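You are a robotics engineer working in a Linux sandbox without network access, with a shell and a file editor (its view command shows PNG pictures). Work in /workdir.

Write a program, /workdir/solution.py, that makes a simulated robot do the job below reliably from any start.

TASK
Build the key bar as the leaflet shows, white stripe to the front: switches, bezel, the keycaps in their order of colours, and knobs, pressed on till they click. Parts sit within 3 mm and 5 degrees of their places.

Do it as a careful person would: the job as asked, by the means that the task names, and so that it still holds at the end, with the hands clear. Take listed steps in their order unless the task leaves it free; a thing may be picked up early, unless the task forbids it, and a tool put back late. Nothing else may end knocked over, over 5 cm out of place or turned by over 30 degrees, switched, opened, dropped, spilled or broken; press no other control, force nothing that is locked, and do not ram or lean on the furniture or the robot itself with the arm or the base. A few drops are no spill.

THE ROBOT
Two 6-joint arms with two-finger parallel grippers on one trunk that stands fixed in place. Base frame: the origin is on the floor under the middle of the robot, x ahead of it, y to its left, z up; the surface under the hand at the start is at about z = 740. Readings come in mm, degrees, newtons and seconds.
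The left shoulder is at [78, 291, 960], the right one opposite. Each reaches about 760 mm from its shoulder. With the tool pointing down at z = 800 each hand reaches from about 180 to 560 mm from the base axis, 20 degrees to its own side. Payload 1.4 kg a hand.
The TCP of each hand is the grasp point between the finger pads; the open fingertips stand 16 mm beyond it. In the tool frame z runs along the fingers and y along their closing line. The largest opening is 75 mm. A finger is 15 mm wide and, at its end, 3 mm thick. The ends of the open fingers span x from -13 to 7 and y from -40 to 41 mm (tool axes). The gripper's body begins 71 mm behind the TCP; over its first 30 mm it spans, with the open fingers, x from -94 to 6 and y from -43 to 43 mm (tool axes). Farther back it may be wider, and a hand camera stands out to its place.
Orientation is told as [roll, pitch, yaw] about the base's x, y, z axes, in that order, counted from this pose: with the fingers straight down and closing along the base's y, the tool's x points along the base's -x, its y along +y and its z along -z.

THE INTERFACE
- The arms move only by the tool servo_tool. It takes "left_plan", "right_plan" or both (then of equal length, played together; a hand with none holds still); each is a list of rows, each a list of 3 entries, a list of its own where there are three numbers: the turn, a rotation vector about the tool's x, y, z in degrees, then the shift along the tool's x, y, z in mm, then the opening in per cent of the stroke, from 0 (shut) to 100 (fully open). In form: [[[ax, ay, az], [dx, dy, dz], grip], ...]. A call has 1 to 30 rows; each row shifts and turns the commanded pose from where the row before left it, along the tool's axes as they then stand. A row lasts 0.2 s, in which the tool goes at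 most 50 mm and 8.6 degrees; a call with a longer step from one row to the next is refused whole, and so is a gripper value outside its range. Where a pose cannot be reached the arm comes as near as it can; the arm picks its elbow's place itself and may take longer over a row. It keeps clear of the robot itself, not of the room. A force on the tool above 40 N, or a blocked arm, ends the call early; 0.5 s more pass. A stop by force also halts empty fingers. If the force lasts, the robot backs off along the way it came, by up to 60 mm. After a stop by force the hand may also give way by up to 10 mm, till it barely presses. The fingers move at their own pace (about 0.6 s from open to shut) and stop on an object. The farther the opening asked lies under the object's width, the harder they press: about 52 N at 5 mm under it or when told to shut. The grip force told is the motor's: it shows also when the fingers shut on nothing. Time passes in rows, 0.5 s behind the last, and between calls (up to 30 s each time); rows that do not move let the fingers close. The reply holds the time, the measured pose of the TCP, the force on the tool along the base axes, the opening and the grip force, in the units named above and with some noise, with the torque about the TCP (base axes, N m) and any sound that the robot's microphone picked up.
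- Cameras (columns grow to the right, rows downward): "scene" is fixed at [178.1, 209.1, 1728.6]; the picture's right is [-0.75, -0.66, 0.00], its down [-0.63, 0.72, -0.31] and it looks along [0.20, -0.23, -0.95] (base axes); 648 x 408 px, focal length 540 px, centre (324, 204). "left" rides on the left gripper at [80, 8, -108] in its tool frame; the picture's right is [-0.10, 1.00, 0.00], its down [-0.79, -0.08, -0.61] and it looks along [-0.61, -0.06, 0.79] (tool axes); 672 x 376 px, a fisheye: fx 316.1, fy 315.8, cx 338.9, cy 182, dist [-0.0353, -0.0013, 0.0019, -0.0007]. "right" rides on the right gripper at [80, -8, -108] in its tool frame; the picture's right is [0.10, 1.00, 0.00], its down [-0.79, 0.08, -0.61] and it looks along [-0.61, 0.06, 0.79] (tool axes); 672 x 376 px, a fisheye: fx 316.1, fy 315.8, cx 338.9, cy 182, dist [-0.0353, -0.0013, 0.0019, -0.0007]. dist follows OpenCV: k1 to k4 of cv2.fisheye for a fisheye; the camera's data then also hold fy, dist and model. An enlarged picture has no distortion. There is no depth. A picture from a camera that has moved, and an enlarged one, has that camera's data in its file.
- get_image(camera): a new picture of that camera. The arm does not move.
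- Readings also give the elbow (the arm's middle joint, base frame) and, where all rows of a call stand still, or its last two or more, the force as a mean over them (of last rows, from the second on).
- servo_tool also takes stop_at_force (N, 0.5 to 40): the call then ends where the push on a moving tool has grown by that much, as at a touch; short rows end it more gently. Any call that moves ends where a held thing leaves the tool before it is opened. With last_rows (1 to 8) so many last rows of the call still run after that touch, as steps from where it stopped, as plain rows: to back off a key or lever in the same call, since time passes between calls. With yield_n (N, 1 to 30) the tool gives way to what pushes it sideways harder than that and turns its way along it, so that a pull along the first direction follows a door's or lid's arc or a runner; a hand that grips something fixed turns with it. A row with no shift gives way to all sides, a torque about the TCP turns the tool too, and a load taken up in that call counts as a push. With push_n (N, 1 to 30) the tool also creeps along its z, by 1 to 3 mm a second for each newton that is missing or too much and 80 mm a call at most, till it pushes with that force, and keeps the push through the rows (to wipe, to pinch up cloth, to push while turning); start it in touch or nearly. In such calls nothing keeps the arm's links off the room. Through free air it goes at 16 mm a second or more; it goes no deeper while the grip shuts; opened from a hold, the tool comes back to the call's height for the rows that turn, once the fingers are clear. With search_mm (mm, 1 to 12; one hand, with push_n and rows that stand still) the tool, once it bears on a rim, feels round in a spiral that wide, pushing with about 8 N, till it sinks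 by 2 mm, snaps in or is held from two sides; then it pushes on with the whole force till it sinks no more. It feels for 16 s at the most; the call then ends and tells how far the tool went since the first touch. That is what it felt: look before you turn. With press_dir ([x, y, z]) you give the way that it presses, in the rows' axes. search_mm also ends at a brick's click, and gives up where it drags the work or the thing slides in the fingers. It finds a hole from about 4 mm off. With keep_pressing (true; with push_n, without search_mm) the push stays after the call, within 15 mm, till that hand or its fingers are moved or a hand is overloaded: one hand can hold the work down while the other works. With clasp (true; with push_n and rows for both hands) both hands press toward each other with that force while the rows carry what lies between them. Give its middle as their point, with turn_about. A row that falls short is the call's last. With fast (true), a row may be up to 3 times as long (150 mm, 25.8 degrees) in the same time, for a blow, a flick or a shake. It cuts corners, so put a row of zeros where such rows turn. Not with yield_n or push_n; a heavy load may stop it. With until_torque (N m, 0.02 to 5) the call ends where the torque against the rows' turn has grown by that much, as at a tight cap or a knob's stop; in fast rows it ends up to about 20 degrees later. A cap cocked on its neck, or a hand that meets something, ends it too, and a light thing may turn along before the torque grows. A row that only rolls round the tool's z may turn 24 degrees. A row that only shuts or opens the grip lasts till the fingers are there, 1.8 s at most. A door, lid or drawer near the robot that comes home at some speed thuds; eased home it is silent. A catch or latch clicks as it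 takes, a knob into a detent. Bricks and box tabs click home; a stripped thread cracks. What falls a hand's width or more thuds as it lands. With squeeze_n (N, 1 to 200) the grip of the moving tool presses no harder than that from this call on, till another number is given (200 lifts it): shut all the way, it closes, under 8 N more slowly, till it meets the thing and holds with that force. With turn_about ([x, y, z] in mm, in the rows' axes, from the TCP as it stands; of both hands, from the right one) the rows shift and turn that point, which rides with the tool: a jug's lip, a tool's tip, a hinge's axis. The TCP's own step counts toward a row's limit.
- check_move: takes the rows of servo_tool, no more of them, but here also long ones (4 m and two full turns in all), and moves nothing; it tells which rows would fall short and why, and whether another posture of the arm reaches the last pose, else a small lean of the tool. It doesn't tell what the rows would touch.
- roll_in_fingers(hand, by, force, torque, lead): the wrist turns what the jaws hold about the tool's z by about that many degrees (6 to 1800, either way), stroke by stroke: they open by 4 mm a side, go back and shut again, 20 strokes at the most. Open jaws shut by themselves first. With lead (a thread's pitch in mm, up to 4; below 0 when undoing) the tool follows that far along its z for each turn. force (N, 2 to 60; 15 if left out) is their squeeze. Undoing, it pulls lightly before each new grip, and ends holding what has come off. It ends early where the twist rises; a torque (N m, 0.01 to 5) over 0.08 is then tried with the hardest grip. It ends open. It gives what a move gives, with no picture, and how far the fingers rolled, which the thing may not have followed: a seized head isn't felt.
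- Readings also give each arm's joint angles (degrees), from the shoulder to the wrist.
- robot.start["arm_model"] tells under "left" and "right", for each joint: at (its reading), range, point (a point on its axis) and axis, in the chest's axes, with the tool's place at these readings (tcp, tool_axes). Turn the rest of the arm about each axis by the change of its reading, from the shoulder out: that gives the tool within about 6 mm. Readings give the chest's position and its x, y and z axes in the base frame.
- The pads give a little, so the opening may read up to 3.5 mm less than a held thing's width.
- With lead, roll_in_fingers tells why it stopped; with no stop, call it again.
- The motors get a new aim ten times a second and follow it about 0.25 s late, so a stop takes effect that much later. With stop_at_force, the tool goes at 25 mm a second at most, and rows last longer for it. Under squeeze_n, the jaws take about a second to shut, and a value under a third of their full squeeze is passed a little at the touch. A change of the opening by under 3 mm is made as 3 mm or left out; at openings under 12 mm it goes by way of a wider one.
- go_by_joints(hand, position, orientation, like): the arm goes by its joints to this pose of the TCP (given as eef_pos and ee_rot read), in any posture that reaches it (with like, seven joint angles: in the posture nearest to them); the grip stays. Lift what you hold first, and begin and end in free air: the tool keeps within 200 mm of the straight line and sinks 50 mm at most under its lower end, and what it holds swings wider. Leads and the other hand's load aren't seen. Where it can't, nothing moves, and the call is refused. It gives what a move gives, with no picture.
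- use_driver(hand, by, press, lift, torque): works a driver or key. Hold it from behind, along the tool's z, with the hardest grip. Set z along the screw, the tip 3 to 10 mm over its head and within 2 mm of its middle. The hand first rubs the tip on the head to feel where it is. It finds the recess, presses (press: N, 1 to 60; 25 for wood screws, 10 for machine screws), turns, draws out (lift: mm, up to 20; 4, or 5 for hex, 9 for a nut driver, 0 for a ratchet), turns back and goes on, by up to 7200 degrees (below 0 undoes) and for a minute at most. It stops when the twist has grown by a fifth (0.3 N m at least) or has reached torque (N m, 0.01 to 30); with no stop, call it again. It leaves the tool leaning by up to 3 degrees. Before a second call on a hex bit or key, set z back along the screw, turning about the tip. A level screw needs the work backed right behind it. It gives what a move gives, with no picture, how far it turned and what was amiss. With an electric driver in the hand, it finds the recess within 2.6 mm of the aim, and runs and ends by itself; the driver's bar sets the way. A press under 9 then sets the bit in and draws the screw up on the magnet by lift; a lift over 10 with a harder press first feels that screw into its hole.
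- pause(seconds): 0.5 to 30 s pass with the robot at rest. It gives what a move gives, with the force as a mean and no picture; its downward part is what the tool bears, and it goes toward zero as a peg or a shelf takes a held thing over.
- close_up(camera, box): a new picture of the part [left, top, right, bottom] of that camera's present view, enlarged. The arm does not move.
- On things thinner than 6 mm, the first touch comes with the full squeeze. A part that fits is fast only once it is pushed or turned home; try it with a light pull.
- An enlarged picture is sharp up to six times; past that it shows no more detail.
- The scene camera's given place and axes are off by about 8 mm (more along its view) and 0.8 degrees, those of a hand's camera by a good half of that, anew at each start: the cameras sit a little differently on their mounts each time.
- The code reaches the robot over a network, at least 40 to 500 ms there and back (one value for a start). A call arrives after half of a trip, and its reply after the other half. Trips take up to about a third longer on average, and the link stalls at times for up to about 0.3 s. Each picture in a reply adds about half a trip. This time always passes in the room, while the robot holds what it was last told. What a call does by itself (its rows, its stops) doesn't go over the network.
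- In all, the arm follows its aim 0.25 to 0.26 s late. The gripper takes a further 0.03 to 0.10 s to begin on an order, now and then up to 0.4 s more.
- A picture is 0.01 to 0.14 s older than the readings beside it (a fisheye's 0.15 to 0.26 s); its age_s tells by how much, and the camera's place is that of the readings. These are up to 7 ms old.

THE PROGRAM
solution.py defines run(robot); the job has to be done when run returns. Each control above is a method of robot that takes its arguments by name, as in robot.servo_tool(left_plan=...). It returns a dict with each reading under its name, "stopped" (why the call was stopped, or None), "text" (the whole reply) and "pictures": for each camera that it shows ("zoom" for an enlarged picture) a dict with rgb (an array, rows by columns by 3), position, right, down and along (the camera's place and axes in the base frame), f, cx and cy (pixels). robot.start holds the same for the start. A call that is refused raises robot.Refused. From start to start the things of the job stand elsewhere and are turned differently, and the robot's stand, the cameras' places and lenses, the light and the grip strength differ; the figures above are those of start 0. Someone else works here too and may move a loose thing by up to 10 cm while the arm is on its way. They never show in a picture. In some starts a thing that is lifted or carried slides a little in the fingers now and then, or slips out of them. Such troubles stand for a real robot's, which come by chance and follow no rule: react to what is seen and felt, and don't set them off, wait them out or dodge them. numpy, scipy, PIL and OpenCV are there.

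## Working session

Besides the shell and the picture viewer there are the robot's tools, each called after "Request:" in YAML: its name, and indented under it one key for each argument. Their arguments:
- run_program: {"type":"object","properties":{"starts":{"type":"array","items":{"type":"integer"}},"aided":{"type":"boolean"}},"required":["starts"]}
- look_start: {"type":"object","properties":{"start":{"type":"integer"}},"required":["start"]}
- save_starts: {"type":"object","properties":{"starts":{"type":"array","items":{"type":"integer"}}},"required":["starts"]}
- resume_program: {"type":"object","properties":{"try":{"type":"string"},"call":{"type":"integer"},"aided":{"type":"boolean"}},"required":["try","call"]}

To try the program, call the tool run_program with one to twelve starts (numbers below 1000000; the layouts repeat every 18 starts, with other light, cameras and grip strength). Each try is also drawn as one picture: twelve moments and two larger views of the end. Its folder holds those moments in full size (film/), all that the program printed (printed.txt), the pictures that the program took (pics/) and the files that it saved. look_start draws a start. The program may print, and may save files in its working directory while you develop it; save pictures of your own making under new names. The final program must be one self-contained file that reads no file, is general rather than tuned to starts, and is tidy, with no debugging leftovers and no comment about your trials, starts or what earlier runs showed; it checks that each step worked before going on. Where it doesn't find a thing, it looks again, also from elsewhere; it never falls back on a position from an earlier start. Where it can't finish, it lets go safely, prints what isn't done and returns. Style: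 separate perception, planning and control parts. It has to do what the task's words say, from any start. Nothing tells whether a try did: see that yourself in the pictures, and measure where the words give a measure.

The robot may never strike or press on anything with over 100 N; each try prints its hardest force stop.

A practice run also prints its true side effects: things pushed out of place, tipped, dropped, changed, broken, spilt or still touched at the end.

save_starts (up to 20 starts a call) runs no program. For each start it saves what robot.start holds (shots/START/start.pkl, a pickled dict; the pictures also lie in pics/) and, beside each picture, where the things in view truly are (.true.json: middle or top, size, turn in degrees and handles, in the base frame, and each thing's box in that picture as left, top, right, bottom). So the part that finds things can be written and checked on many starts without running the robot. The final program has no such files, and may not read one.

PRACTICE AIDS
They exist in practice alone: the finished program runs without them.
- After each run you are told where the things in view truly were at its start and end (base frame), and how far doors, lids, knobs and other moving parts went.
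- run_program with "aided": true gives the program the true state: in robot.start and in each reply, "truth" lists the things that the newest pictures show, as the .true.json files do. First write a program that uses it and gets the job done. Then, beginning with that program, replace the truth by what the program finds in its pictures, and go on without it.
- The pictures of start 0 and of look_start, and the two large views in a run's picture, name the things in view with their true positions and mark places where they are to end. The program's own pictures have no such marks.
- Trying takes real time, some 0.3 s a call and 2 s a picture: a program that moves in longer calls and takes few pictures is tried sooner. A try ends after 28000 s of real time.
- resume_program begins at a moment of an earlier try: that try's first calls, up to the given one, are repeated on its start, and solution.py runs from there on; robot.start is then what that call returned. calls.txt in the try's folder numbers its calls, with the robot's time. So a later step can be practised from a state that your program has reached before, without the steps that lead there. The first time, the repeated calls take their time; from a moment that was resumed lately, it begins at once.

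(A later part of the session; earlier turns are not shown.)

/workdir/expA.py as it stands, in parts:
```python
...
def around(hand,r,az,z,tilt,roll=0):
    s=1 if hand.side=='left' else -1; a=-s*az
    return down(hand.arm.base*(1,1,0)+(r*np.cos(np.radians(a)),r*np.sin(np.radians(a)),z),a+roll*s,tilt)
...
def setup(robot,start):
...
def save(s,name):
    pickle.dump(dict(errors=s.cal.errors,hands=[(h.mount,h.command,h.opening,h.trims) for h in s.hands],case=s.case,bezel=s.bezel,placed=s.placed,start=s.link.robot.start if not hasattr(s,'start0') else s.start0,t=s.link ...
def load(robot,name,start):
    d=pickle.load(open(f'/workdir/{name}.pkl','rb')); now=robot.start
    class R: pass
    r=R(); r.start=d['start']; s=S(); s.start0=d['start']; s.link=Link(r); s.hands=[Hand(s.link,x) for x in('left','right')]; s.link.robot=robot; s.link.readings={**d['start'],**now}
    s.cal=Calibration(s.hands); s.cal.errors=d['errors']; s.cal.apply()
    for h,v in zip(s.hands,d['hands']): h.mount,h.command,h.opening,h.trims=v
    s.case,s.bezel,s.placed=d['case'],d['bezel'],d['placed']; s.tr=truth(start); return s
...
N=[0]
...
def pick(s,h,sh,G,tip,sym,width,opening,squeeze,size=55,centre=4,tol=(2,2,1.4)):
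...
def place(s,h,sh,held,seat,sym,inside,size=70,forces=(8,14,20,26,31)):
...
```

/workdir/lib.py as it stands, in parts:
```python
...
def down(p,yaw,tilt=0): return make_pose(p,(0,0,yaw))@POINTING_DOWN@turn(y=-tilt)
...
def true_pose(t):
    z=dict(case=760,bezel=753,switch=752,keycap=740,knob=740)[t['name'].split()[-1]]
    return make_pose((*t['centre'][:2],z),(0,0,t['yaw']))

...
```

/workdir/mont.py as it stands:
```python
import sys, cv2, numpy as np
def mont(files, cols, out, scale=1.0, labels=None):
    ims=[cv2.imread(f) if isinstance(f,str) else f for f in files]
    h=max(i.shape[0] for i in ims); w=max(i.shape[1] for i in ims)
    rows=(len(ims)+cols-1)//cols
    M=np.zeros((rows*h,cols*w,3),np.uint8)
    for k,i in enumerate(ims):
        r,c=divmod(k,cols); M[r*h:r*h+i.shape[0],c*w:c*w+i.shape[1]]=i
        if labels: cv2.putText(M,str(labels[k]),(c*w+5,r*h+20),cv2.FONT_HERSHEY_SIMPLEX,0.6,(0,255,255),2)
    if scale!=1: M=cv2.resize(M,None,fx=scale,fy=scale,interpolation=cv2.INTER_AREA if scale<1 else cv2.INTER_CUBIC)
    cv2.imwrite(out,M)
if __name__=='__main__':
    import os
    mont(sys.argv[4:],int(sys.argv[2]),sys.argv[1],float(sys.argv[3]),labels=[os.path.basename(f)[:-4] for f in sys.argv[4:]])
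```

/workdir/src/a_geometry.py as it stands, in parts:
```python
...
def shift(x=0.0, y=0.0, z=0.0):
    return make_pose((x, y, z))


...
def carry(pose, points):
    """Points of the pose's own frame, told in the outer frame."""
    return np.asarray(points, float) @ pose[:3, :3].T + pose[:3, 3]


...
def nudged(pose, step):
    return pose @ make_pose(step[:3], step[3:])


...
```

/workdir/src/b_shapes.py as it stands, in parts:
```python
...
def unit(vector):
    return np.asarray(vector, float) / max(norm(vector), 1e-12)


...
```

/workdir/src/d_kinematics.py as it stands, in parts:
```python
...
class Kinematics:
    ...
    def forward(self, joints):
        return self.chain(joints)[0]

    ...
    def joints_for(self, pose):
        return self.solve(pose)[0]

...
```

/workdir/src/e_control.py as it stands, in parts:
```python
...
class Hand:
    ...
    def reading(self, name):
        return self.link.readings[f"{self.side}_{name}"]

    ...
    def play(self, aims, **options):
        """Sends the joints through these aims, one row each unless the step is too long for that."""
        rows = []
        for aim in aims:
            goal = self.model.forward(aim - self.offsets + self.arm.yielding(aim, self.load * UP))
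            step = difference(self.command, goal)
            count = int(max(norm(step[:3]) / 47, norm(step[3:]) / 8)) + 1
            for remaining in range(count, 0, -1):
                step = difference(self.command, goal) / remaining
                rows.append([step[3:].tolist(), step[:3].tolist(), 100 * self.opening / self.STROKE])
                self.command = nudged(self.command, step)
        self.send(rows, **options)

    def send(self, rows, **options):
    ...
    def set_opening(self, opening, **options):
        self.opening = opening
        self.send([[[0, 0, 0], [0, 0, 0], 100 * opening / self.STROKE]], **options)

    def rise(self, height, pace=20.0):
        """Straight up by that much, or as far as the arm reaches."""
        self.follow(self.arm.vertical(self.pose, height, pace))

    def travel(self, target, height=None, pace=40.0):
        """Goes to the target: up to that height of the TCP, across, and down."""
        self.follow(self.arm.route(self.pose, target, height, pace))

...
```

Request:
run_program:
  starts: [0]

```text
start 0: the program crashed; ended at 57 s after 54 calls; force stops 0; side effects: keys switch0 is still touched; picture: runs/019_start0/film.png
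truly, at the start (base frame, mm): key bar case middle [389.0, 25.0, 758.0], turned -47.0 degrees; wooden bezel middle [574.0, 166.0, 756.0], turned -97.0 degrees; key switch middle [377.0, 280.0, 755.0], turned -116.0 degrees; key switch middle [361.0, 248.0, 755.0], turned -116.0 degrees; key switch middle [346.0, 216.0, 755.0], turned -116.0 degrees; key switch middle [411.0, 264.0, 755.0], turned -116.0 degrees; key switch middle [395.0, 232.0, 755.0], turned -116.0 degrees; key switch middle [380.0, 199.0, 755.0], turned -116.0 degrees; red keycap middle [464.0, -169.0, 746.0], turned -122.0 degrees; orange keycap middle [317.0, -228.0, 746.0], turned 87.0 degrees; yellow keycap middle [536.0, -155.0, 746.0], turned -117.0 degrees; green keycap middle [425.0, -92.0, 746.0], turned -96.0 degrees; blue keycap middle [330.0, -147.0, 746.0], turned -76.0 degrees; white keycap middle [381.0, -238.0, 746.0], turned -57.0 degrees; black volume knob middle [597.0, -71.0, 748.0], turned -78.0 degrees; black volume knob middle [581.0, -190.0, 748.0], turned -119.0 degrees
truly, at the end (base frame, mm): key bar case middle [389.0, 25.0, 758.0], turned -47.0 degrees; wooden bezel middle [574.0, 166.0, 756.0], turned -97.0 degrees; key switch middle [404.0, 81.0, 925.0], turned -133.0 degrees; key switch middle [360.0, 248.0, 755.0], turned -115.0 degrees; key switch middle [345.0, 216.0, 755.0], turned -115.0 degrees; key switch middle [410.0, 265.0, 755.0], turned -115.0 degrees; key switch middle [395.0, 232.0, 755.0], turned -115.0 degrees; key switch middle [380.0, 199.0, 755.0], turned -115.0 degrees; red keycap middle [464.0, -169.0, 746.0], turned -122.0 degrees; orange keycap middle [317.0, -228.0, 746.0], turned 87.0 degrees; yellow keycap middle [536.0, -155.0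, 746.0], turned -117.0 degrees; green keycap middle [425.0, -92.0, 746.0], turned -96.0 degrees; blue keycap middle [330.0, -147.0, 746.0], turned -76.0 degrees; white keycap middle [381.0, -238.0, 746.0], turned -57.0 degrees; black volume knob middle [597.0, -71.0, 748.0], turned -78.0 degrees; black volume knob middle [581.0, -190.0, 748.0], turned -119.0 degrees
Traceback (most recent call last):
  File "solution.py", line 7, in run
    if place(s,L,SW,held,shift(SOCKETS[5-i]),90,1.3): s.placed.append(('sw',shift(SOCKETS[5-i])))
       ~~~~~^^^^^^^^^^^^^^^^^^^^^^^^^^^^^^^^^^^^^^^^
  File "<string>", line 80, in place
<run_path>.Setback: no landing
```

```bash
cd /workdir; d=$(ls -d runs/* | tail -1); echo $d; sed -n '/^cal /,$p' $d/log.txt | cut -c1-220
```

```text
runs/019_start0
cal [[ 1.07  1.24 -0.38 -2.77  1.22  0.88 -5.49 -0.09  0.73 -0.08 -1.24]
 [-0.22  1.79 -0.91  1.44  0.39 -3.87  5.48  0.09  1.52  0.37 -0.6 ]] 0.6396653652191162 [array([ 2.88, -2.06,  0.  ,  0.  ,  0.  , -1.12]), array([ 5.51,  5.13,  0.  ,  0.  ,  0.  , -0.98])]
SAVED st0 29.4
  32.9 l n11 [367.4 285.1 800.6] F [ 0. -0.  2.] w 28.1 
found [ 0.51  7.29 -0.51 -0.21  0.   -0.32] 0.9016129032258065
  35.3 l n7 [374.6 281.4 771.4] F [1. 0. 0.] w 28.1 
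  pick err [ 1.5  -0.77 -1.58 -0.27  0.06  0.43] read [ 1.38 -0.06 -1.44] 0.94 [ 1.   -1.08]
  37.6 l n7 [375.5 281.7 771. ] F [1. 0. 0.] w 28.1 
  pick err [ 0.67 -0.58 -1.14 -0.29  0.08  0.42] read [ 0.77 -0.09 -1.19] 0.93 [ 1.58 -1.97]
  39.6 l n1 [375.3 281.7 768.9] F [-0.  0.  2.] w 13.8 
width 13.8
  40.8 l n3 [374.9 282.3 818.3] F [-1.  0. -1.] w 13.8 
held [-0.49 -0.03  2.81  2.53  0.86 -0.09] 0.8634920634920635 [0.1  0.13 0.21 0.36 0.84 0.45]
  45.1 l n20 [421.5  30.5 853. ] F [ 1. -1.  0.] w 13.8 ['left hand out of reach, approached as far as the arm can: row 16 (row 16: joint 4 at its end (1 is at the shoulder); short by 10.0 mm and 1.0 degrees)']
case [ 1.02 -0.38  1.52  0.52  0.25  0.05] 0.8098958333333334
  46.3 l n10 [416.5  40.4 860.8] F [ 4. -3.  1.] w 13.8 ['left hand out of reach, approached as far as the arm can: row 1 (row 1: joint 4 at its end (1 is at the shoulder); short by 13.0 mm and 0.0 degrees)']
LAND 0 [-34.43  24.81  77.46] [-1.94 -0.6   1.94] read [-27.65 -36.54  80.08] 0.67 0.76 [1.5 0. ]
  47.5 l n11 [416.7  46.8 873.9] F [ 3. -2.  0.] w 13.8 ['left hand out of reach, approached as far as the arm can: row 1 (row 1: joint 4 at its end (1 is at the shoulder); short by 23.0 mm and 1.0 degrees)']
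LAND 1 [-39.69  30.51  91.92] [-0.69 -1.47  2.59] read [-29.42 -38.62  90.79] 0.72 0.76 [6. 0.]
  48.7 l n11 [416.1  50.8 882.1] F [ 2. -1.  0.] w 13.8 ['left hand out of reach, approached as far as the arm can: row 1 (row 1: joint 4 at its end (1 is at the shoulder); short by 32.0 mm and 1.0 degrees)']
LAND 2 [-42.1   33.15 100.42] [-0.34 -1.57  2.67] read [-32.94 -42.98 100.16] 0.67 0.79 [9. 0.]
  49.8 l n12 [414.7  55.6 891.7] F [ 4. -2.  1.] w 13.8 ['left hand out of reach, approached as far as the arm can: row 1 (row 1: joint 4 at its end (1 is at the shoulder); short by 33.0 mm and 1.0 degrees)']
LAND 3 [-46.06  35.8  109.67] [-0.1  -1.62  3.05] read [-35.6  -46.51 110.08] 0.66 0.8 [9. 0.]
  51.0 l n13 [413.6  62.4 901.4] F [ 2. -1. -1.] w 13.8 ['left hand out of reach, approached as far as the arm can: row 1 (row 1: joint 4 at its end (1 is at the shoulder); short by 24.0 mm and 1.0 degrees)']
LAND 4 [-51.07  40.56 119.32] [ 0.09 -1.98  3.66] read [-39.86 -51.73 119.38] 0.67 0.8 [9. 0.]
  52.1 l n13 [410.6  68.3 908.7] F [-1.  1. -1.] w 13.8 ['left hand out of reach, approached as far as the arm can: row 1 (row 1: joint 4 at its end (1 is at the shoulder); short by 28.0 mm and 1.0 degrees)']
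LAND 5 [-57.9   42.52 127.02] [ 0.06 -1.9   3.81] read [-42.58 -57.48 126.58] 0.58 0.8 [9. 0.]
  53.3 l n13 [409.5  72.6 917.3] F [ 4. -3.  1.] w 13.8 ['left hand out of reach, approached as far as the arm can: row 1 (row 1: joint 4 at its end (1 is at the shoulder); short by 31.0 mm and 1.0 degrees)']
LAND 6 [-61.2   43.65 135.7 ] [ 0.74 -1.37  3.87] read [-44.86 -61.66 135.71] 0.67 0.8 [9. 0.]
  54.6 l n13 [405.7  79.1 926.1] F [ 5. -3.  2.] w 13.8 ['left hand out of reach, approached as far as the arm can: row 1 (row 1: joint 4 at its end (1 is at the shoulder); short by 32.0 mm and 1.0 degrees)']
LAND 7 [-69.52  46.29 144.54] [ 0.74 -1.42  4.23] read [-45.46 -68.52 144.54] 0.58 0.85 [9. 0.]
  55.8 l n14 [404.6  84.1 935.2] F [ 3. -1.  1.] w 13.8 ['left hand out of reach, approached as far as the arm can: row 1 (row 1: joint 4 at its end (1 is at the shoulder); short by 36.0 mm and 1.0 degrees)']
LAND 8 [-73.44  48.22 154.5 ] [ 1.42 -1.27  4.53] read [-49.14 -73.75 153.78] 0.68 0.87 [9. 0.]
  56.9 l n15 [403.7  90.2 942.1] F [ 2. -1. -0.] w 13.8 ['left hand out of reach, approached as far as the arm can: row 1 (row 1: joint 4 at its end (1 is at the shoulder); short by 31.0 mm and 1.0 degrees)']
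LAND 9 [-78.63  51.42 161.68] [ 1.94 -1.3   4.56] read [-51.9  -78.48 161.44] 0.68 0.89 [9. 0.]
```

```bash
cd /workdir; d=runs/019_start0; python3 mont.py view/a.png 3 0.6 $d/001*.png $d/002*.png $d/003*.png $d/004*.png $d/005*.png $d/006*.png
```

```text
(no output)
```

View /workdir/view/a.png

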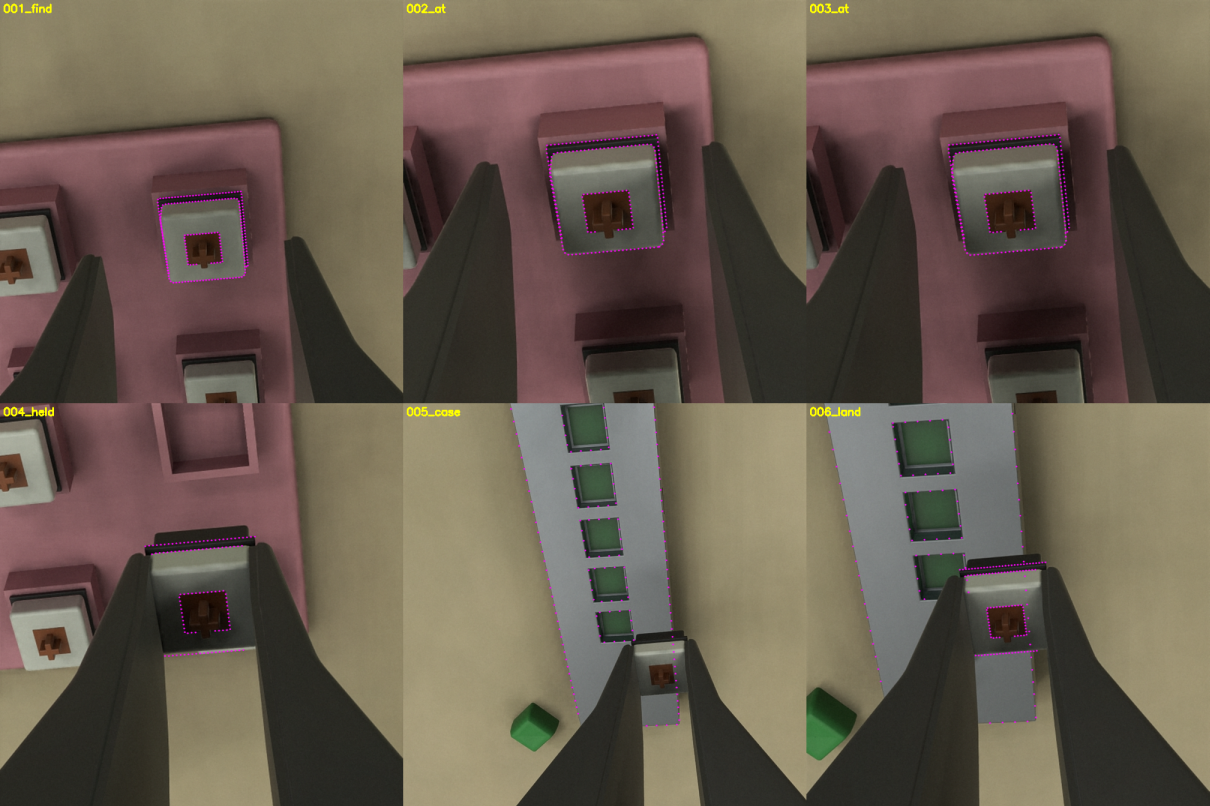

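```bash
cd /workdir; python3 - <<'EOF'
s=open('src/e_control.py').read()
s=s.replace('''        rows = []
        for aim in aims:
            goal''','''        self.send(self.rows_for(aims), **options)

    def rows_for(self, aims):
        rows = []
        for aim in aims:
            aim = np.clip(aim - self.offsets, *(self.model.limits + (0.3, -0.3)).T) + self.offsets
            goal''')
s=s.replace('''                self.command = nudged(self.command, step)
        self.send(rows, **options)
''','''                self.command = nudged(self.command, step)
        return rows
''')
s=s.replace('''        self.opening = opening
        self.send([[[0, 0, 0], [0, 0, 0], 100 * opening / self.STROKE]], **options)''','''        """Moves the fingers alone; the joints' aims are first set where the joints stand, so that they stay."""
        rows = self.rows_for([self.joints])
        self.opening = opening
        self.send(rows + [[[0, 0, 0], [0, 0, 0], 100 * opening / self.STROKE]], **options)''')
open('src/e_control.py','w').write(s)
EOF
cat > solution.py <<'EOF'
exec(open('/workdir/lib.py').read()); exec(open('/workdir/expA.py').read())
def run(robot):
    s=setup(robot,0); save(s,'st0'); L,R=s.hands
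    sw=[true_pose(t) for t in s.tr if t['name'].endswith('switch')]
    for i in range(3):
        held=pick(s,L,SW,sw[i],2.6,90,13.8,28,30)
        if place(s,L,SW,held,shift(SOCKETS[2-i]),90,1.3): s.placed.append(('sw',shift(SOCKETS[2-i])))
    save(s,'st1')
EOF
```

```text
(no output)
```

Request:
run_program:
  starts: [0]

```text
start 0: the program ran to its end; ended at 156 s after 128 calls; force stops 0; side effects: none; picture: runs/020_start0/film.png
truly, at the start (base frame, mm): key bar case middle [389.0, 25.0, 758.0], turned -47.0 degrees; wooden bezel middle [574.0, 166.0, 756.0], turned -97.0 degrees; key switch middle [377.0, 280.0, 755.0], turned -116.0 degrees; key switch middle [361.0, 248.0, 755.0], turned -116.0 degrees; key switch middle [346.0, 216.0, 755.0], turned -116.0 degrees; key switch middle [411.0, 264.0, 755.0], turned -116.0 degrees; key switch middle [395.0, 232.0, 755.0], turned -116.0 degrees; key switch middle [380.0, 199.0, 755.0], turned -116.0 degrees; red keycap middle [464.0, -169.0, 746.0], turned -122.0 degrees; orange keycap middle [317.0, -228.0, 746.0], turned 87.0 degrees; yellow keycap middle [536.0, -155.0, 746.0], turned -117.0 degrees; green keycap middle [425.0, -92.0, 746.0], turned -96.0 degrees; blue keycap middle [330.0, -147.0, 746.0], turned -76.0 degrees; white keycap middle [381.0, -238.0, 746.0], turned -57.0 degrees; black volume knob middle [597.0, -71.0, 748.0], turned -78.0 degrees; black volume knob middle [581.0, -190.0, 748.0], turned -119.0 degrees
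truly, at the end (base frame, mm): key bar case middle [389.0, 25.0, 758.0], turned -47.0 degrees; wooden bezel middle [574.0, 166.0, 756.0], turned -97.0 degrees; key switch middle [382.0, 32.0, 763.0], turned -137.0 degrees; key switch middle [369.0, 46.0, 764.0], turned -137.0 degrees; key switch middle [357.0, 60.0, 763.0], turned -137.0 degrees; key switch middle [410.0, 264.0, 755.0], turned -116.0 degrees; key switch middle [394.0, 232.0, 755.0], turned -116.0 degrees; key switch middle [379.0, 200.0, 755.0], turned -116.0 degrees; red keycap middle [464.0, -169.0, 746.0], turned -122.0 degrees; orange keycap middle [317.0, -228.0, 746.0], turned 87.0 degrees; yellow keycap middle [536.0, -155.0, 746.0], turned -117.0 degrees; green keycap middle [425.0, -92.0, 746.0], turned -96.0 degrees; blue keycap middle [330.0, -147.0, 746.0], turned -76.0 degrees; white keycap middle [381.0, -238.0, 746.0], turned -57.0 degrees; black volume knob middle [597.0, -71.0, 748.0], turned -78.0 degrees; black volume knob middle [581.0, -190.0, 748.0], turned -119.0 degrees
```

```bash
cd /workdir; d=$(ls -d runs/* | tail -1); echo $d; sed -n '/^SAVED st0/,$p' $d/log.txt | cut -c1-200
```

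```text
runs/020_start0
SAVED st0 29.2
  32.6 l n11 [367.5 284.4 799.8] F [-1.  1.  1.] w 28.1 
found [ 0.08  7.67 -0.7  -0.24  0.01 -0.35] 0.9016129032258065
  35.0 l n7 [375.4 282.2 770.2] F [0. 0. 1.] w 28.1 
  pick err [ 1.06  0.31 -0.7  -0.21 -0.04  0.25] read [ 1.35  0.81 -0.51] 0.93 [ 0.72 -0.38]
  37.1 l n2 [375.3 281.9 770.3] F [1. 0. 1.] w 13.5 
width 13.5
  38.3 l n3 [375.6 282.2 818.7] F [ 0.  0. -1.] w 13.5 
held [-0.29  0.18  0.52  1.22  0.11 -0.12] 0.8006329113924051 [0.09 0.14 0.21 0.36 0.74 0.45]
  41.6 l n12 [375.7  38.8 806. ] F [-1.  0.  1.] w 13.5 
case [ 2.36  1.75 -0.57 -0.29  0.09  0.26] 0.9304123711340206
  44.2 l n8 [379.2  40.3 786.2] F [-1. -1.  6.] w 13.5 
LAND 0 [-3.31 -2.22  5.74] [-0.42 -0.57 -0.19] read [ 2.06 -2.75  6.42] 0.74 0.82 [-0.75  0.  ]
  46.7 l n8 [382.5  39.  782.9] F [-0.  0.  2.] w 13.5 
LAND 1 [ 0.12 -0.18  3.13] [ 0.36 -0.1  -0.12] read [0.58 0.1  2.61] 0.75 0.78 [-0.77  0.  ]
  49.3 l n8 [381.9  39.  782. ] F [-1.  2.  5.] w 13.5 
LAND 2 [-0.29 -0.16  1.6 ] [ 0.3  -0.02 -0.03] read [ 0.59 -0.32  2.21] 0.65 0.84 [-0.46  0.  ]
  50.8 l n3 [382.1  39.3 781.5] F [-2.  1.  7.] w 13.5 
  52.0 l n3 [381.5  38.9 780.1] F [ 1. -2. 14.] w 13.5 ['heard: snap']
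  53.3 l n3 [380.9  38.1 779.5] F [ 0.  1. 18.] w 13.5 
  54.5 l n3 [380.8  38.7 779.1] F [-0. -1. 23.] w 13.5 
  55.7 l n3 [379.   39.1 777. ] F [-1.  0. 29.] w 13.5 
  56.8 l n2 [381.4  38.9 781.4] F [-1. -0. -0.] w 13.5 
PRESSED False [-0.04 -0.01  0.47] [-0.37 -0.06  0.06] slip [-0.24 -0.01  0.26 -0.76 -0.11  0.16]
  58.3 l n3 [381.8  38.4 780.3] F [1. 0. 9.] w 13.5 
  59.5 l n3 [381.7  38.6 779.8] F [ 1. -0. 13.] w 13.5 
  60.8 l n3 [381.   38.2 779.4] F [ 1. -1. 18.] w 13.5 
  62.0 l n3 [380.5  38.3 778.9] F [-0. -0. 24.] w 13.5 
  63.2 l n3 [378.7  39.2 776.9] F [ 1.  1. 29.] w 13.8 
  64.3 l n2 [382.4  40.5 781.1] F [ 0. -0.  1.] w 13.8 
PRESSED False [-0.18  0.06  0.65] [-0.35 -0.26  0.37] slip [ 0.84  0.37  0.64 -0.72 -0.22  0.41]
  65.8 l n2 [381.5  40.3 779.7] F [-0. -2.  1.] w 23.8 
  67.0 l n3 [382.9  40.1 816.8] F [ 2. -2. -1.] w 23.8 
  70.3 l n13 [352.3 254.5 799.3] F [ 2. -0.  1.] w 27.8 
found [-0.91  6.78 -0.25 -0.23  0.09  0.27] 0.9032258064516129
  72.7 l n7 [360.  252.1 769.1] F [-1.  0.  1.] w 27.8 
  pick err [-0.26  1.54 -0.19 -0.64 -0.38  0.28] read [0.73 1.05 1.21] 0.93 [1.03 0.52]
  74.6 l n2 [359.7 252.3 768.5] F [ 2. -1. -1.] w 14.9 
width 14.9
  75.8 l n3 [360.3 252.1 816.1] F [ 0. -0. -1.] w 14.9 
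held [-0.2   0.38  2.01 -2.03 -7.29  0.56] 0.3886138613861386 [0.08 0.22 0.36 1.58 0.76 0.43]
  79.0 l n11 [366.2  51.  802.5] F [ 1. -1.  1.] w 14.9 
case [ 0.36 -1.39 -0.82  0.11 -0.15 -0.16] 0.9363207547169812
  81.5 l n8 [367.1  51.7 780.4] F [0. 0. 5.] w 14.9 
LAND 0 [-1.2  -1.71  3.22] [ 1.65  1.55 -0.2 ] read [ 0.32 -0.85  3.99] 0.49 0.79 [0.2 0. ]
  84.0 l n8 [368.8  51.5 781.5] F [ 0. -2.  4.] w 14.9 
LAND 1 [-0.29 -1.11  3.48] [-0.31 -0.3   0.26] read [ 0.93 -0.37  3.89] 0.39 0.8 [0.59 0.  ]
  86.6 l n8 [369.6  51.5 781.1] F [ 1. -0.  5.] w 14.9 
LAND 2 [-0.06 -0.    3.38] [-0.18 -0.35  0.19] read [0.48 0.49 3.24] 0.44 0.8 [0.29 0.  ]
  89.2 l n8 [368.8  51.3 780.4] F [-1.  0.  4.] w 14.9 
LAND 3 [-0.71 -0.22  2.55] [ 0.86 -0.07 -0.09] read [ 0.73 -0.38  2.71] 0.44 0.78 [0.67 0.  ]
  90.7 l n3 [367.8  50.7 780.2] F [-1.  0.  8.] w 14.9 
  92.4 l n3 [367.4  50.4 779.3] F [-0.  0. 14.] w 14.6 
  93.7 l n3 [367.4  50.9 778.8] F [ 1. -1. 21.] w 14.6 
  94.9 l n3 [366.6  50.5 778.3] F [ 0.  2. 26.] w 14.6 
  96.1 l n3 [364.3  52.7 775.3] F [ 0. -0. 29.] w 14.6 
  97.2 l n2 [368.1  51.8 779.8] F [-2.  0.  1.] w 14.6 
PRESSED False [-0.79 -0.49  2.55] [ 0.14 -0.61 -0.44] slip [ 0.21  0.47  0.78 -0.77 -0.4  -0.37]
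  98.7 l n3 [368.3  51.3 779.1] F [-0. -1.  8.] w 14.6 
  99.9 l n3 [367.7  51.2 778.6] F [ 1. -1. 14.] w 14.6 
  101.2 l n3 [366.9  50.9 778.2] F [-0.  1. 19.] w 14.6 
  102.4 l n3 [366.   50.8 777.4] F [ 1.  0. 24.] w 14.6 
  103.6 l n3 [363.8  52.5 774.8] F [-1.  2. 29.] w 14.6 
  104.7 l n2 [367.7  51.  779.5] F [ 1. -0.  4.] w 14.6 
PRESSED False [-0.42 -0.47  2.12] [ 1.64 -0.16 -0.1 ] slip [0.26 0.62 0.61 0.36 0.01 0.  ]
  106.0 l n2 [367.6  51.2 779.3] F [ 2. -1.  2.] w 24.6 
  107.2 l n3 [366.3  53.2 818.4] F [-1.  0. -1.] w 24.6 
  109.9 l n10 [336.5 223.6 801.2] F [-0. -0.  2.] w 27.8 
found [ 0.22  6.17 -0.14 -0.23  0.04  0.13] 0.9032258064516129
  112.3 l n7 [343.7 220.2 772.4] F [ 1. -1.  1.] w 27.8 
  pick err [ 1.74  1.81 -2.09 -0.46 -0.02  0.22] read [ 1.42  0.79 -1.69] 0.95 [ 2.01 -0.75]
  114.6 l n7 [344.3 218.3 771.6] F [ 0. -1.  0.] w 27.8 
  pick err [ 0.56  0.49 -1.42 -0.37 -0.02  0.45] read [ 0.3   0.39 -1.28] 0.94 [ 2.21 -1.71]
  116.9 l n7 [345.  217.8 769.5] F [0. 1. 0.] w 27.8 
  pick err [-0.45 -0.06  0.74 -0.36 -0.11  0.57] read [-0.37  0.38  0.67] 0.92 [ 1.89 -1.21]
  118.9 l n2 [345.  218.2 769.7] F [ 1. -0.  0.] w 13.8 
width 13.8
  120.1 l n3 [343.8 219.1 818.4] F [-1.  0. -1.] w 13.8 
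held [-0.27  0.13  0.37  1.65 -0.05 -0.19] 0.7933130699088146 [0.08 0.13 0.23 0.43 0.69 0.43]
  123.0 l n10 [353.3  65.2 804.3] F [-1.  2.  1.] w 13.8 
case [-0.19 -0.33 -0.65 -0.34  0.38  0.09] 0.8717105263157895
  125.6 l n8 [356.1  64.9 784.6] F [1. 0. 7.] w 13.8 
LAND 0 [-0.43 -1.99  5.83] [-1.1  -0.46 -0.44] read [ 0.81 -0.76  6.01] 0.74 0.68 [1.32 0.  ]
  128.1 l n8 [356.1  64.5 784.1] F [0. 1. 6.] w 13.8 
LAND 1 [ 0.36 -1.82  5.48] [ 0.29 -0.46 -0.51] read [2.17 0.46 5.68] 0.73 0.73 [1.23 0.  ]
  130.7 l n8 [356.3  64.6 783.9] F [-1.  0.  6.] w 13.8 
LAND 2 [ 0.51 -1.78  5.31] [ 0.38 -0.69 -0.51] read [1.6  0.42 5.28] 0.73 0.69 [1.11 0.  ]
  133.2 l n8 [356.8  64.1 783.9] F [1. 0. 4.] w 13.8 
LAND 3 [ 1.28 -1.65  5.16] [ 0.51 -0.91 -0.59] read [1.76 1.17 5.29] 0.74 0.7 [0.45 0.  ]
  135.8 l n8 [355.6  64.5 783.2] F [-0. -1.  1.] w 13.8 
LAND 4 [ 0.08 -1.01  4.92] [ 0.29 -0.38 -0.07] read [2.02 0.19 4.51] 0.66 0.67 [0.54 0.  ]
  138.3 l n8 [356.4  64.8 779.7] F [-1.  0.  6.] w 13.8 
LAND 5 [ 0.25 -0.18  0.71] [-0.76 -0.05  0.08] read [0.09 0.47 1.49] 0.77 0.66 [0.2 0. ]
  139.9 l n3 [356.   64.5 778.6] F [ 2. -0.  8.] w 13.8 ['heard: snap']
  141.1 l n3 [355.7  64.4 778.1] F [ 1. -1. 12.] w 13.8 
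  142.3 l n3 [355.6  64.4 777.8] F [ 1.  1. 20.] w 13.8 
  143.6 l n3 [355.1  64.6 777.3] F [ 1. -1. 27.] w 13.8 
  144.8 l n3 [353.3  65.7 776.1] F [ 1. -1. 29.] w 13.8 
  145.8 l n2 [356.1  65.2 779. ] F [-0. -1.  1.] w 13.8 
PRESSED False [ 0.    0.09 -0.21] [-0.8   0.94  0.43] slip [-0.7  -0.41  0.04  0.01  0.92  0.43]
  147.4 l n3 [356.2  64.6 778.3] F [0. 0. 8.] w 13.8 
  148.6 l n3 [356.2  64.9 777.9] F [ 1. -1. 15.] w 13.8 
  149.8 l n3 [355.8  64.4 777.5] F [ 2. -0. 20.] w 13.8 
  151.1 l n3 [355.1  64.6 776.9] F [ 1. -0. 25.] w 13.8 
  152.5 l n3 [354.1  66.7 775.6] F [ 1. -2. 30.] w 13.8 
  153.5 l n2 [355.8  65.1 778.9] F [ 1. -1.  2.] w 13.8 
PRESSED False [-0.09  0.05 -0.09] [-1.    0.99  0.22] slip [-0.5  -0.1   0.24 -0.24  0.82  0.45]
  155.1 l n2 [356.7  65.5 779. ] F [ 1. -2.  1.] w 23.8 
  156.3 l n3 [356.5  66.3 816.5] F [ 0.  1. -2.] w 23.8 
SAVED st1 156.3
```

```bash
cd /workdir
cat > solution.py <<'EOF'
exec(open('/workdir/lib.py').read()); exec(open('/workdir/expA.py').read())
PT=(0,0,16)
def axes(h,target):
    spot=carry(target,PT); out=unit((spot-h.arm.base)*(1,1,0)); return spot,np.array([out,np.cross(UP,out),UP])
def lowerA(h,target,st,gain=0.75):
    now=h.joints; spot,A=axes(h,target); aim=shift(*(st[:2]*(1,0)@A[:2]))@target; goal=h.arm.joints_for(aim)
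    kept=np.r_[np.zeros(4),np.where(np.abs(now-goal)[4:]<(0.9,0.7),(now-goal)[4:],0)]
    aside=(carry(h.arm.forward(goal+kept),PT)-spot)@A[1]; kept[0]=-h.arm.signs[0]*np.degrees(aside/((spot-h.arm.base)@A[0]))
    wanted=goal+kept-now; kick=h.SIDEWAYS*h.DRAG*np.sign(wanted)*(np.abs(wanted)>0.04)
    way=[h.arm.joints_for(shift(z=z)@aim)+kept for z in (24,24,16,8,0,-4)]
    lead=~h.SIDEWAYS*h.DRAG*0.7*np.sign(way[-1]-way[0])
    h.play([now+way[0]-way[2]-lead,way[0]-lead+kick,way[0]-lead+kick]+[j+lead+kick*KEEP for j in way[1:]])
    miss=A@(carry(h.pose,PT)-spot); st[0]-=gain*np.clip(miss[0],-6,6); return miss,wanted,h.joints-goal-kept
def lowerB(h,target,st,gain=0.6):
    now=h.joints; spot,A=axes(h,target); aim=shift(*(st[:2]@A[:2]))@target; goal=h.arm.joints_for(aim)
    way=[h.arm.joints_for(shift(z=z)@aim) for z in (24,24,16,8,0,-4)]
    lead=h.DRAG*np.where(h.SIDEWAYS,1,0.7*np.sign(way[-1]-way[0])); back=np.where(h.SIDEWAYS,-np.array([0.9,0,0,0,1.8,1.8]),-lead)
    h.play([now+way[0]-way[2]-lead*~h.SIDEWAYS,way[0]+back,way[0]+back,way[0]+lead]+[j+lead for j in way[1:]])
    miss=A@(carry(h.pose,PT)-spot); st[:2]-=gain*np.clip(miss[:2],-6,6); return miss,goal-now,h.joints-h.arm.joints_for(target)
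def lowerC(h,target,st,gain=0.6):
    now=h.joints; spot,A=axes(h,target); aim=shift(*(st[:2]@A[:2]))@target; goal=h.arm.joints_for(aim)
    zs=(24,24,16,8,0,-4); way=[h.arm.joints_for(shift(z=z)@aim) for z in zs]
    lead=~h.SIDEWAYS*h.DRAG*0.7*np.sign(way[-1]-way[0]); sh=h.SIDEWAYS*h.DRAG
    h.play([now+way[0]-way[2]-lead,way[0]-lead+2.2*sh,way[0]-lead-1.8*sh,way[0]+1.4*sh,way[0]+lead-1.1*sh]+[j+lead+k*sh for j,k in zip(way[2:],(0.8,-0.5,0,0))])
    miss=A@(carry(h.pose,PT)-spot); st[:2]-=gain*np.clip(miss[:2],-6,6); return miss,goal-now,h.joints-h.arm.joints_for(target)
def run(robot):
    global KEEP
    s=setup(robot,0); rng=np.random.default_rng(1); out=[]
    for h,c in zip(s.hands,((330,105),(470,-45))):
        yaw=-90 if h.side=='left' else 90
        for name,fn,KEEP in (('A',lowerA,0),('Akeep',lowerA,1),('B',lowerB,0),('C',lowerC,0)):
            st=np.array([-2.,0]); 
            for k in range(6):
                T=down((c[0]+rng.uniform(-6,6)-(20 if h.side=='right' else 15),c[1]+rng.uniform(-6,6)+(0 if h.side=='right' else 45),756),yaw)
                h.travel(shift(rng.uniform(-40,0),rng.uniform(-60,60),90)@T,830); h.travel(shift(z=25)@T,830)
                for i in range(5):
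                    T=shift(*rng.normal(0,.25,2))@T
                    miss,wanted,err=fn(h,T,st); out.append((h.side,name,k,i,miss,wanted,err,h.reading('force')))
        h.rise(60); h.travel(around(h,240,-15,960,0),900)
    pickle.dump(out,open('out.pkl','wb'))
EOF
cat > t15.py <<'EOF'
import pickle,sys,glob,numpy as np
np.set_printoptions(precision=2,suppress=True,linewidth=170)
out=pickle.load(open(sorted(glob.glob('runs/*'))[-1]+'/out.pkl','rb'))
for side in('left','right'):
  for name in dict.fromkeys(o[1] for o in out):
    O=[o for o in out if o[0]==side and o[1]==name]
    if not O: continue
    M=np.array([o[4] for o in O]); I=np.array([o[3] for o in O]); ok=(np.abs(M[:,:2])<0.8).all(1); E=np.array([o[6] for o in O])
    print(side,name,'ok',ok.mean().round(2),'by i',[ok[I==i].mean().round(1).item() for i in range(I.max()+1)],'rms',np.sqrt((M[I>0]**2).mean(0)),'first',np.sqrt((M[I==0]**2).mean(0)),'zmean',M[:,2].mean().round(1),'j sd',E.std(0),'F',np.mean([o[7][2] for o in O]).round(1))
    if name in sys.argv:
        for o in O: print('   ',o[2],o[3],o[4],o[5][[0,4,5]],o[6][[0,4,5]],o[7][2])
EOF
```

```text
(no output)
```

Request:
run_program:
  starts: [0]

```text
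start 0: the program crashed; ended at 424 s after 203 calls; force stops 1, the hardest at 40 N; side effects: none; picture: runs/021_start0/film.png
truly, at the start (base frame, mm): key bar case middle [389.0, 25.0, 758.0], turned -47.0 degrees; wooden bezel middle [574.0, 166.0, 756.0], turned -97.0 degrees; key switch middle [377.0, 280.0, 755.0], turned -116.0 degrees; key switch middle [361.0, 248.0, 755.0], turned -116.0 degrees; key switch middle [346.0, 216.0, 755.0], turned -116.0 degrees; key switch middle [411.0, 264.0, 755.0], turned -116.0 degrees; key switch middle [395.0, 232.0, 755.0], turned -116.0 degrees; key switch middle [380.0, 199.0, 755.0], turned -116.0 degrees; red keycap middle [464.0, -169.0, 746.0], turned -122.0 degrees; orange keycap middle [317.0, -228.0, 746.0], turned 87.0 degrees; yellow keycap middle [536.0, -155.0, 746.0], turned -117.0 degrees; green keycap middle [425.0, -92.0, 746.0], turned -96.0 degrees; blue keycap middle [330.0, -147.0, 746.0], turned -76.0 degrees; white keycap middle [381.0, -238.0, 746.0], turned -57.0 degrees; black volume knob middle [597.0, -71.0, 748.0], turned -78.0 degrees; black volume knob middle [581.0, -190.0, 748.0], turned -119.0 degrees
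truly, at the end (base frame, mm): key bar case middle [388.0, 25.0, 758.0], turned -48.0 degrees; wooden bezel middle [574.0, 166.0, 756.0], turned -97.0 degrees; key switch middle [377.0, 280.0, 755.0], turned -116.0 degrees; key switch middle [361.0, 248.0, 755.0], turned -116.0 degrees; key switch middle [346.0, 216.0, 755.0], turned -116.0 degrees; key switch middle [411.0, 264.0, 755.0], turned -116.0 degrees; key switch middle [395.0, 232.0, 755.0], turned -116.0 degrees; key switch middle [380.0, 199.0, 755.0], turned -116.0 degrees; red keycap middle [464.0, -169.0, 746.0], turned -122.0 degrees; orange keycap middle [317.0, -228.0, 746.0], turned 87.0 degrees; yellow keycap middle [536.0, -155.0, 746.0], turned -117.0 degrees; green keycap middle [425.0, -92.0, 746.0], turned -96.0 degrees; blue keycap middle [330.0, -147.0, 746.0], turned -76.0 degrees; white keycap middle [381.0, -238.0, 746.0], turned -57.0 degrees; black volume knob middle [597.0, -71.0, 748.0], turned -78.0 degrees; black volume knob middle [581.0, -190.0, 748.0], turned -119.0 degrees
Traceback (most recent call last):
  File "solution.py", line 38, in run
    miss,wanted,err=fn(h,T,st); out.append((h.side,name,k,i,miss,wanted,err,h.reading('force')))
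                    ~~^^^^^^^^
  File "solution.py", line 12, in lowerA
    h.play([now+way[0]-way[2]-lead,way[0]-lead+kick,way[0]-lead+kick]+[j+lead+kick*KEEP for j in way[1:]])
    ~~~~~~^^^^^^^^^^^^^^^^^^^^^^^^^^^^^^^^^^^^^^^^^^^^^^^^^^^^^^^^^^^^^^^^^^^^^^^^^^^^^^^^^^^^^^^^^^^^^^^^
  File "e_control", line 92, in play
  File "e_control", line 116, in send
<run_path>.Setback: the right arm stopped: stopped in row 8 (right hand): the force on the tool passed its limit at 40 N (the readings are from after the stop); the commanded pose is now the measured one
```

```bash
cd /workdir; python3 t15.py A | cut -c1-220 | head -45;  python3 t15.py
```

```text
Traceback (most recent call last):
  File "/workdir/t15.py", line 3, in <module>
    out=pickle.load(open(sorted(glob.glob('runs/*'))[-1]+'/out.pkl','rb'))
                    ~~~~^^^^^^^^^^^^^^^^^^^^^^^^^^^^^^^^^^^^^^^^^^^^^^^^^
FileNotFoundError: [Errno 2] No such file or directory: 'runs/021_start0/out.pkl'
Traceback (most recent call last):
  File "/workdir/t15.py", line 3, in <module>
    out=pickle.load(open(sorted(glob.glob('runs/*'))[-1]+'/out.pkl','rb'))
                    ~~~~^^^^^^^^^^^^^^^^^^^^^^^^^^^^^^^^^^^^^^^^^^^^^^^^^
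FileNotFoundError: [Errno 2] No such file or directory: 'runs/021_start0/out.pkl'
```

```bash
cd /workdir; sed -i 's/((330,105),(470,-45))/((330,105),(370,-55))/; s/^        h.rise(60); h.travel/        pickle.dump(out,open("out.pkl","wb")); h.rise(60); h.travel/' solution.py; grep -n "out.pkl" solution.py
```

```text
39:        pickle.dump(out,open("out.pkl","wb")); h.rise(60); h.travel(around(h,240,-15,960,0),900)
40:    pickle.dump(out,open('out.pkl','wb'))
```

Request:
run_program:
  starts: [0]

```text
start 0: the program ran to its end; ended at 772 s after 363 calls; force stops 0; side effects: none; picture: runs/022_start0/film.png
truly, at the start (base frame, mm): key bar case middle [389.0, 25.0, 758.0], turned -47.0 degrees; wooden bezel middle [574.0, 166.0, 756.0], turned -97.0 degrees; key switch middle [377.0, 280.0, 755.0], turned -116.0 degrees; key switch middle [361.0, 248.0, 755.0], turned -116.0 degrees; key switch middle [346.0, 216.0, 755.0], turned -116.0 degrees; key switch middle [411.0, 264.0, 755.0], turned -116.0 degrees; key switch middle [395.0, 232.0, 755.0], turned -116.0 degrees; key switch middle [380.0, 199.0, 755.0], turned -116.0 degrees; red keycap middle [464.0, -169.0, 746.0], turned -122.0 degrees; orange keycap middle [317.0, -228.0, 746.0], turned 87.0 degrees; yellow keycap middle [536.0, -155.0, 746.0], turned -117.0 degrees; green keycap middle [425.0, -92.0, 746.0], turned -96.0 degrees; blue keycap middle [330.0, -147.0, 746.0], turned -76.0 degrees; white keycap middle [381.0, -238.0, 746.0], turned -57.0 degrees; black volume knob middle [597.0, -71.0, 748.0], turned -78.0 degrees; black volume knob middle [581.0, -190.0, 748.0], turned -119.0 degrees
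truly, at the end (base frame, mm): key bar case middle [389.0, 25.0, 758.0], turned -47.0 degrees; wooden bezel middle [574.0, 166.0, 756.0], turned -97.0 degrees; key switch middle [377.0, 280.0, 755.0], turned -116.0 degrees; key switch middle [361.0, 248.0, 755.0], turned -116.0 degrees; key switch middle [346.0, 216.0, 755.0], turned -116.0 degrees; key switch middle [411.0, 264.0, 755.0], turned -116.0 degrees; key switch middle [395.0, 232.0, 755.0], turned -116.0 degrees; key switch middle [380.0, 199.0, 755.0], turned -116.0 degrees; red keycap middle [464.0, -169.0, 746.0], turned -122.0 degrees; orange keycap middle [317.0, -228.0, 746.0], turned 87.0 degrees; yellow keycap middle [536.0, -155.0, 746.0], turned -117.0 degrees; green keycap middle [425.0, -92.0, 746.0], turned -96.0 degrees; blue keycap middle [330.0, -147.0, 746.0], turned -76.0 degrees; white keycap middle [381.0, -238.0, 746.0], turned -57.0 degrees; black volume knob middle [597.0, -71.0, 748.0], turned -78.0 degrees; black volume knob middle [581.0, -190.0, 748.0], turned -119.0 degrees
```

```bash
cd /workdir; python3 t15.py A | cut -c1-220 | head -32;  python3 t15.py
```

```text
left A ok 0.67 by i [0.5, 1.0, 0.7, 0.5, 0.7] rms [0.59 0.47 0.37] first [1.53 0.39 0.44] zmean -0.4 j sd [0.09 0.14 0.25 0.21 0.05 0.08] F 6.3
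    0 0 [-3.5   0.27 -0.6 ] [-0.  0.  0.] [-0.02  0.   -0.02] 6.9
    0 1 [ 0.13 -0.42 -0.58] [-0.04  0.    0.  ] [0.12 0.05 0.08] 8.4
    0 2 [-0.6  -0.31 -0.49] [-0.11  0.    0.  ] [0.12 0.08 0.11] 9.3
    0 3 [ 0.06 -0.22 -0.47] [-0.12  0.    0.  ] [ 0.11  0.06 -0.1 ] 6.5
    0 4 [ 0.32 -0.46 -0.52] [-0.04  0.    0.  ] [ 0.08 -0.04  0.04] 7.6
    1 0 [-0.06  0.14 -0.51] [0.16 0.   0.  ] [ 0.    0.   -0.04] 6.9
    1 1 [ 0.23  0.35 -0.66] [0.01 0.   0.  ] [-0.03  0.04 -0.01] 7.7
    1 2 [-0.5  -0.78 -0.34] [-0.02  0.    0.  ] [ 0.16 -0.02  0.04] 5.7
    1 3 [ 1.09  0.48 -0.31] [-0.04  0.    0.  ] [-0.05  0.06  0.01] 6.5
    1 4 [ 0.41 -0.21 -0.28] [0.13 0.   0.  ] [0.07 0.05 0.  ] 7.1
    2 0 [ 0.23 -0.11 -0.34] [0.31 0.   0.  ] [-0.02 -0.05  0.09] 7.4
    2 1 [-0.15 -0.27 -0.34] [-0.1  0.   0. ] [ 0.06  0.   -0.04] 6.1
    2 2 [-0.33  0.06 -0.38] [-0.06  0.    0.  ] [-0.04 -0.05  0.  ] 7.4
    2 3 [-1.09  0.34 -0.32] [0.04 0.   0.  ] [ 0.03  0.11 -0.02] 5.9
    2 4 [ 0.98  0.32 -0.18] [0.06 0.   0.  ] [-0.05 -0.01 -0.19] 5.9
    3 0 [ 0.62 -0.8  -0.38] [-0.05  0.    0.  ] [0.21 0.13 0.16] 5.3
    3 1 [ 0.53 -0.64 -0.31] [-0.14  0.    0.  ] [ 0.12  0.02 -0.02] 6.1
    3 2 [-0.53 -1.04 -0.4 ] [-0.14  0.    0.  ] [ 0.16 -0.08 -0.08] 5.7
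    3 3 [ 0.08 -0.14 -0.21] [-0.21  0.    0.  ] [ 0.05  0.03 -0.16] 5.3
    3 4 [-0.07  0.31 -0.26] [-0.04  0.    0.  ] [-0.04  0.04  0.02] 5.1
    4 0 [ 0.95  0.37 -0.41] [0.24 0.   0.  ] [-0.07  0.05  0.07] 6.0
    4 1 [ 0.35 -0.01 -0.34] [0.14 0.   0.  ] [-0.01  0.02  0.03] 6.4
    4 2 [-0.48  0.13 -0.3 ] [0.05 0.   0.  ] [-0.02  0.03  0.03] 4.0
    4 3 [-0.83  0.26 -0.25] [0.03 0.   0.  ] [-0.08 -0.03  0.06] 6.6
    4 4 [-0.04  0.56 -0.31] [0.08 0.   0.  ] [-0.12 -0.02 -0.04] 3.9
    5 0 [ 0.66  0.22 -0.32] [0.22 0.   0.  ] [-0.08 -0.02  0.04] 5.2
    5 1 [-0.5  -0.39 -0.2 ] [0.06 0.   0.  ] [ 0.11  0.06 -0.03] 6.1
    5 2 [ 0.85 -0.06 -0.35] [-0.03  0.    0.  ] [ 0.03  0.04 -0.11] 5.9
    5 3 [ 0.34  0.68 -0.31] [0. 0. 0.] [-0.15 -0.01 -0.14] 6.1
    5 4 [-1.09  0.97 -0.36] [0.22 0.   0.  ] [-0.15  0.04 -0.13] 6.0
left Akeep ok 0.47 by i [0.3, 0.3, 0.3, 0.8, 0.5] rms [0.66 0.71 0.44] first [0.76 0.66 0.41] zmean -0.4 j sd [0.13 0.14 0.26 0.2  0.04 0.09] F 4.5
left A ok 0.67 by i [0.5, 1.0, 0.7, 0.5, 0.7] rms [0.59 0.47 0.37] first [1.53 0.39 0.44] zmean -0.4 j sd [0.09 0.14 0.25 0.21 0.05 0.08] F 6.3
left Akeep ok 0.47 by i [0.3, 0.3, 0.3, 0.8, 0.5] rms [0.66 0.71 0.44] first [0.76 0.66 0.41] zmean -0.4 j sd [0.13 0.14 0.26 0.2  0.04 0.09] F 4.5
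left B ok 0.47 by i [0.5, 0.5, 0.3, 0.5, 0.5] rms [0.76 0.58 0.9 ] first [0.67 0.77 0.7 ] zmean 0.6 j sd [0.12 0.17 0.23 0.24 0.1  0.16] F 1.1
left C ok 0.5 by i [0.2, 0.7, 0.8, 0.3, 0.5] rms [0.72 0.67 0.82] first [1.34 1.97 0.95] zmean 0.6 j sd [0.18 0.15 0.24 0.2  0.09 0.18] F 1.3
right A ok 0.13 by i [0.0, 0.0, 0.3, 0.0, 0.3] rms [0.8  1.38 0.57] first [1.11 1.07 0.65] zmean -0.5 j sd [0.09 0.14 0.22 0.14 0.03 0.05] F 2.8
right Akeep ok 0.03 by i [0.2, 0.0, 0.0, 0.0, 0.0] rms [0.64 1.34 1.27] first [1.27 1.59 1.49] zmean 1.1 j sd [0.07 0.24 0.3  0.21 0.06 0.07] F 0.9
right B ok 0.67 by i [0.7, 0.7, 0.5, 0.7, 0.8] rms [0.89 0.43 3.61] first [2.15 1.61 3.31] zmean 3.4 j sd [0.15 0.24 0.44 0.35 0.11 0.16] F 1.0
right C ok 0.7 by i [0.7, 0.8, 0.8, 0.7, 0.5] rms [1.16 0.57 3.07] first [2.73 0.42 3.69] zmean 3.0 j sd [0.09 0.35 0.51 0.3  0.08 0.16] F 0.8
```

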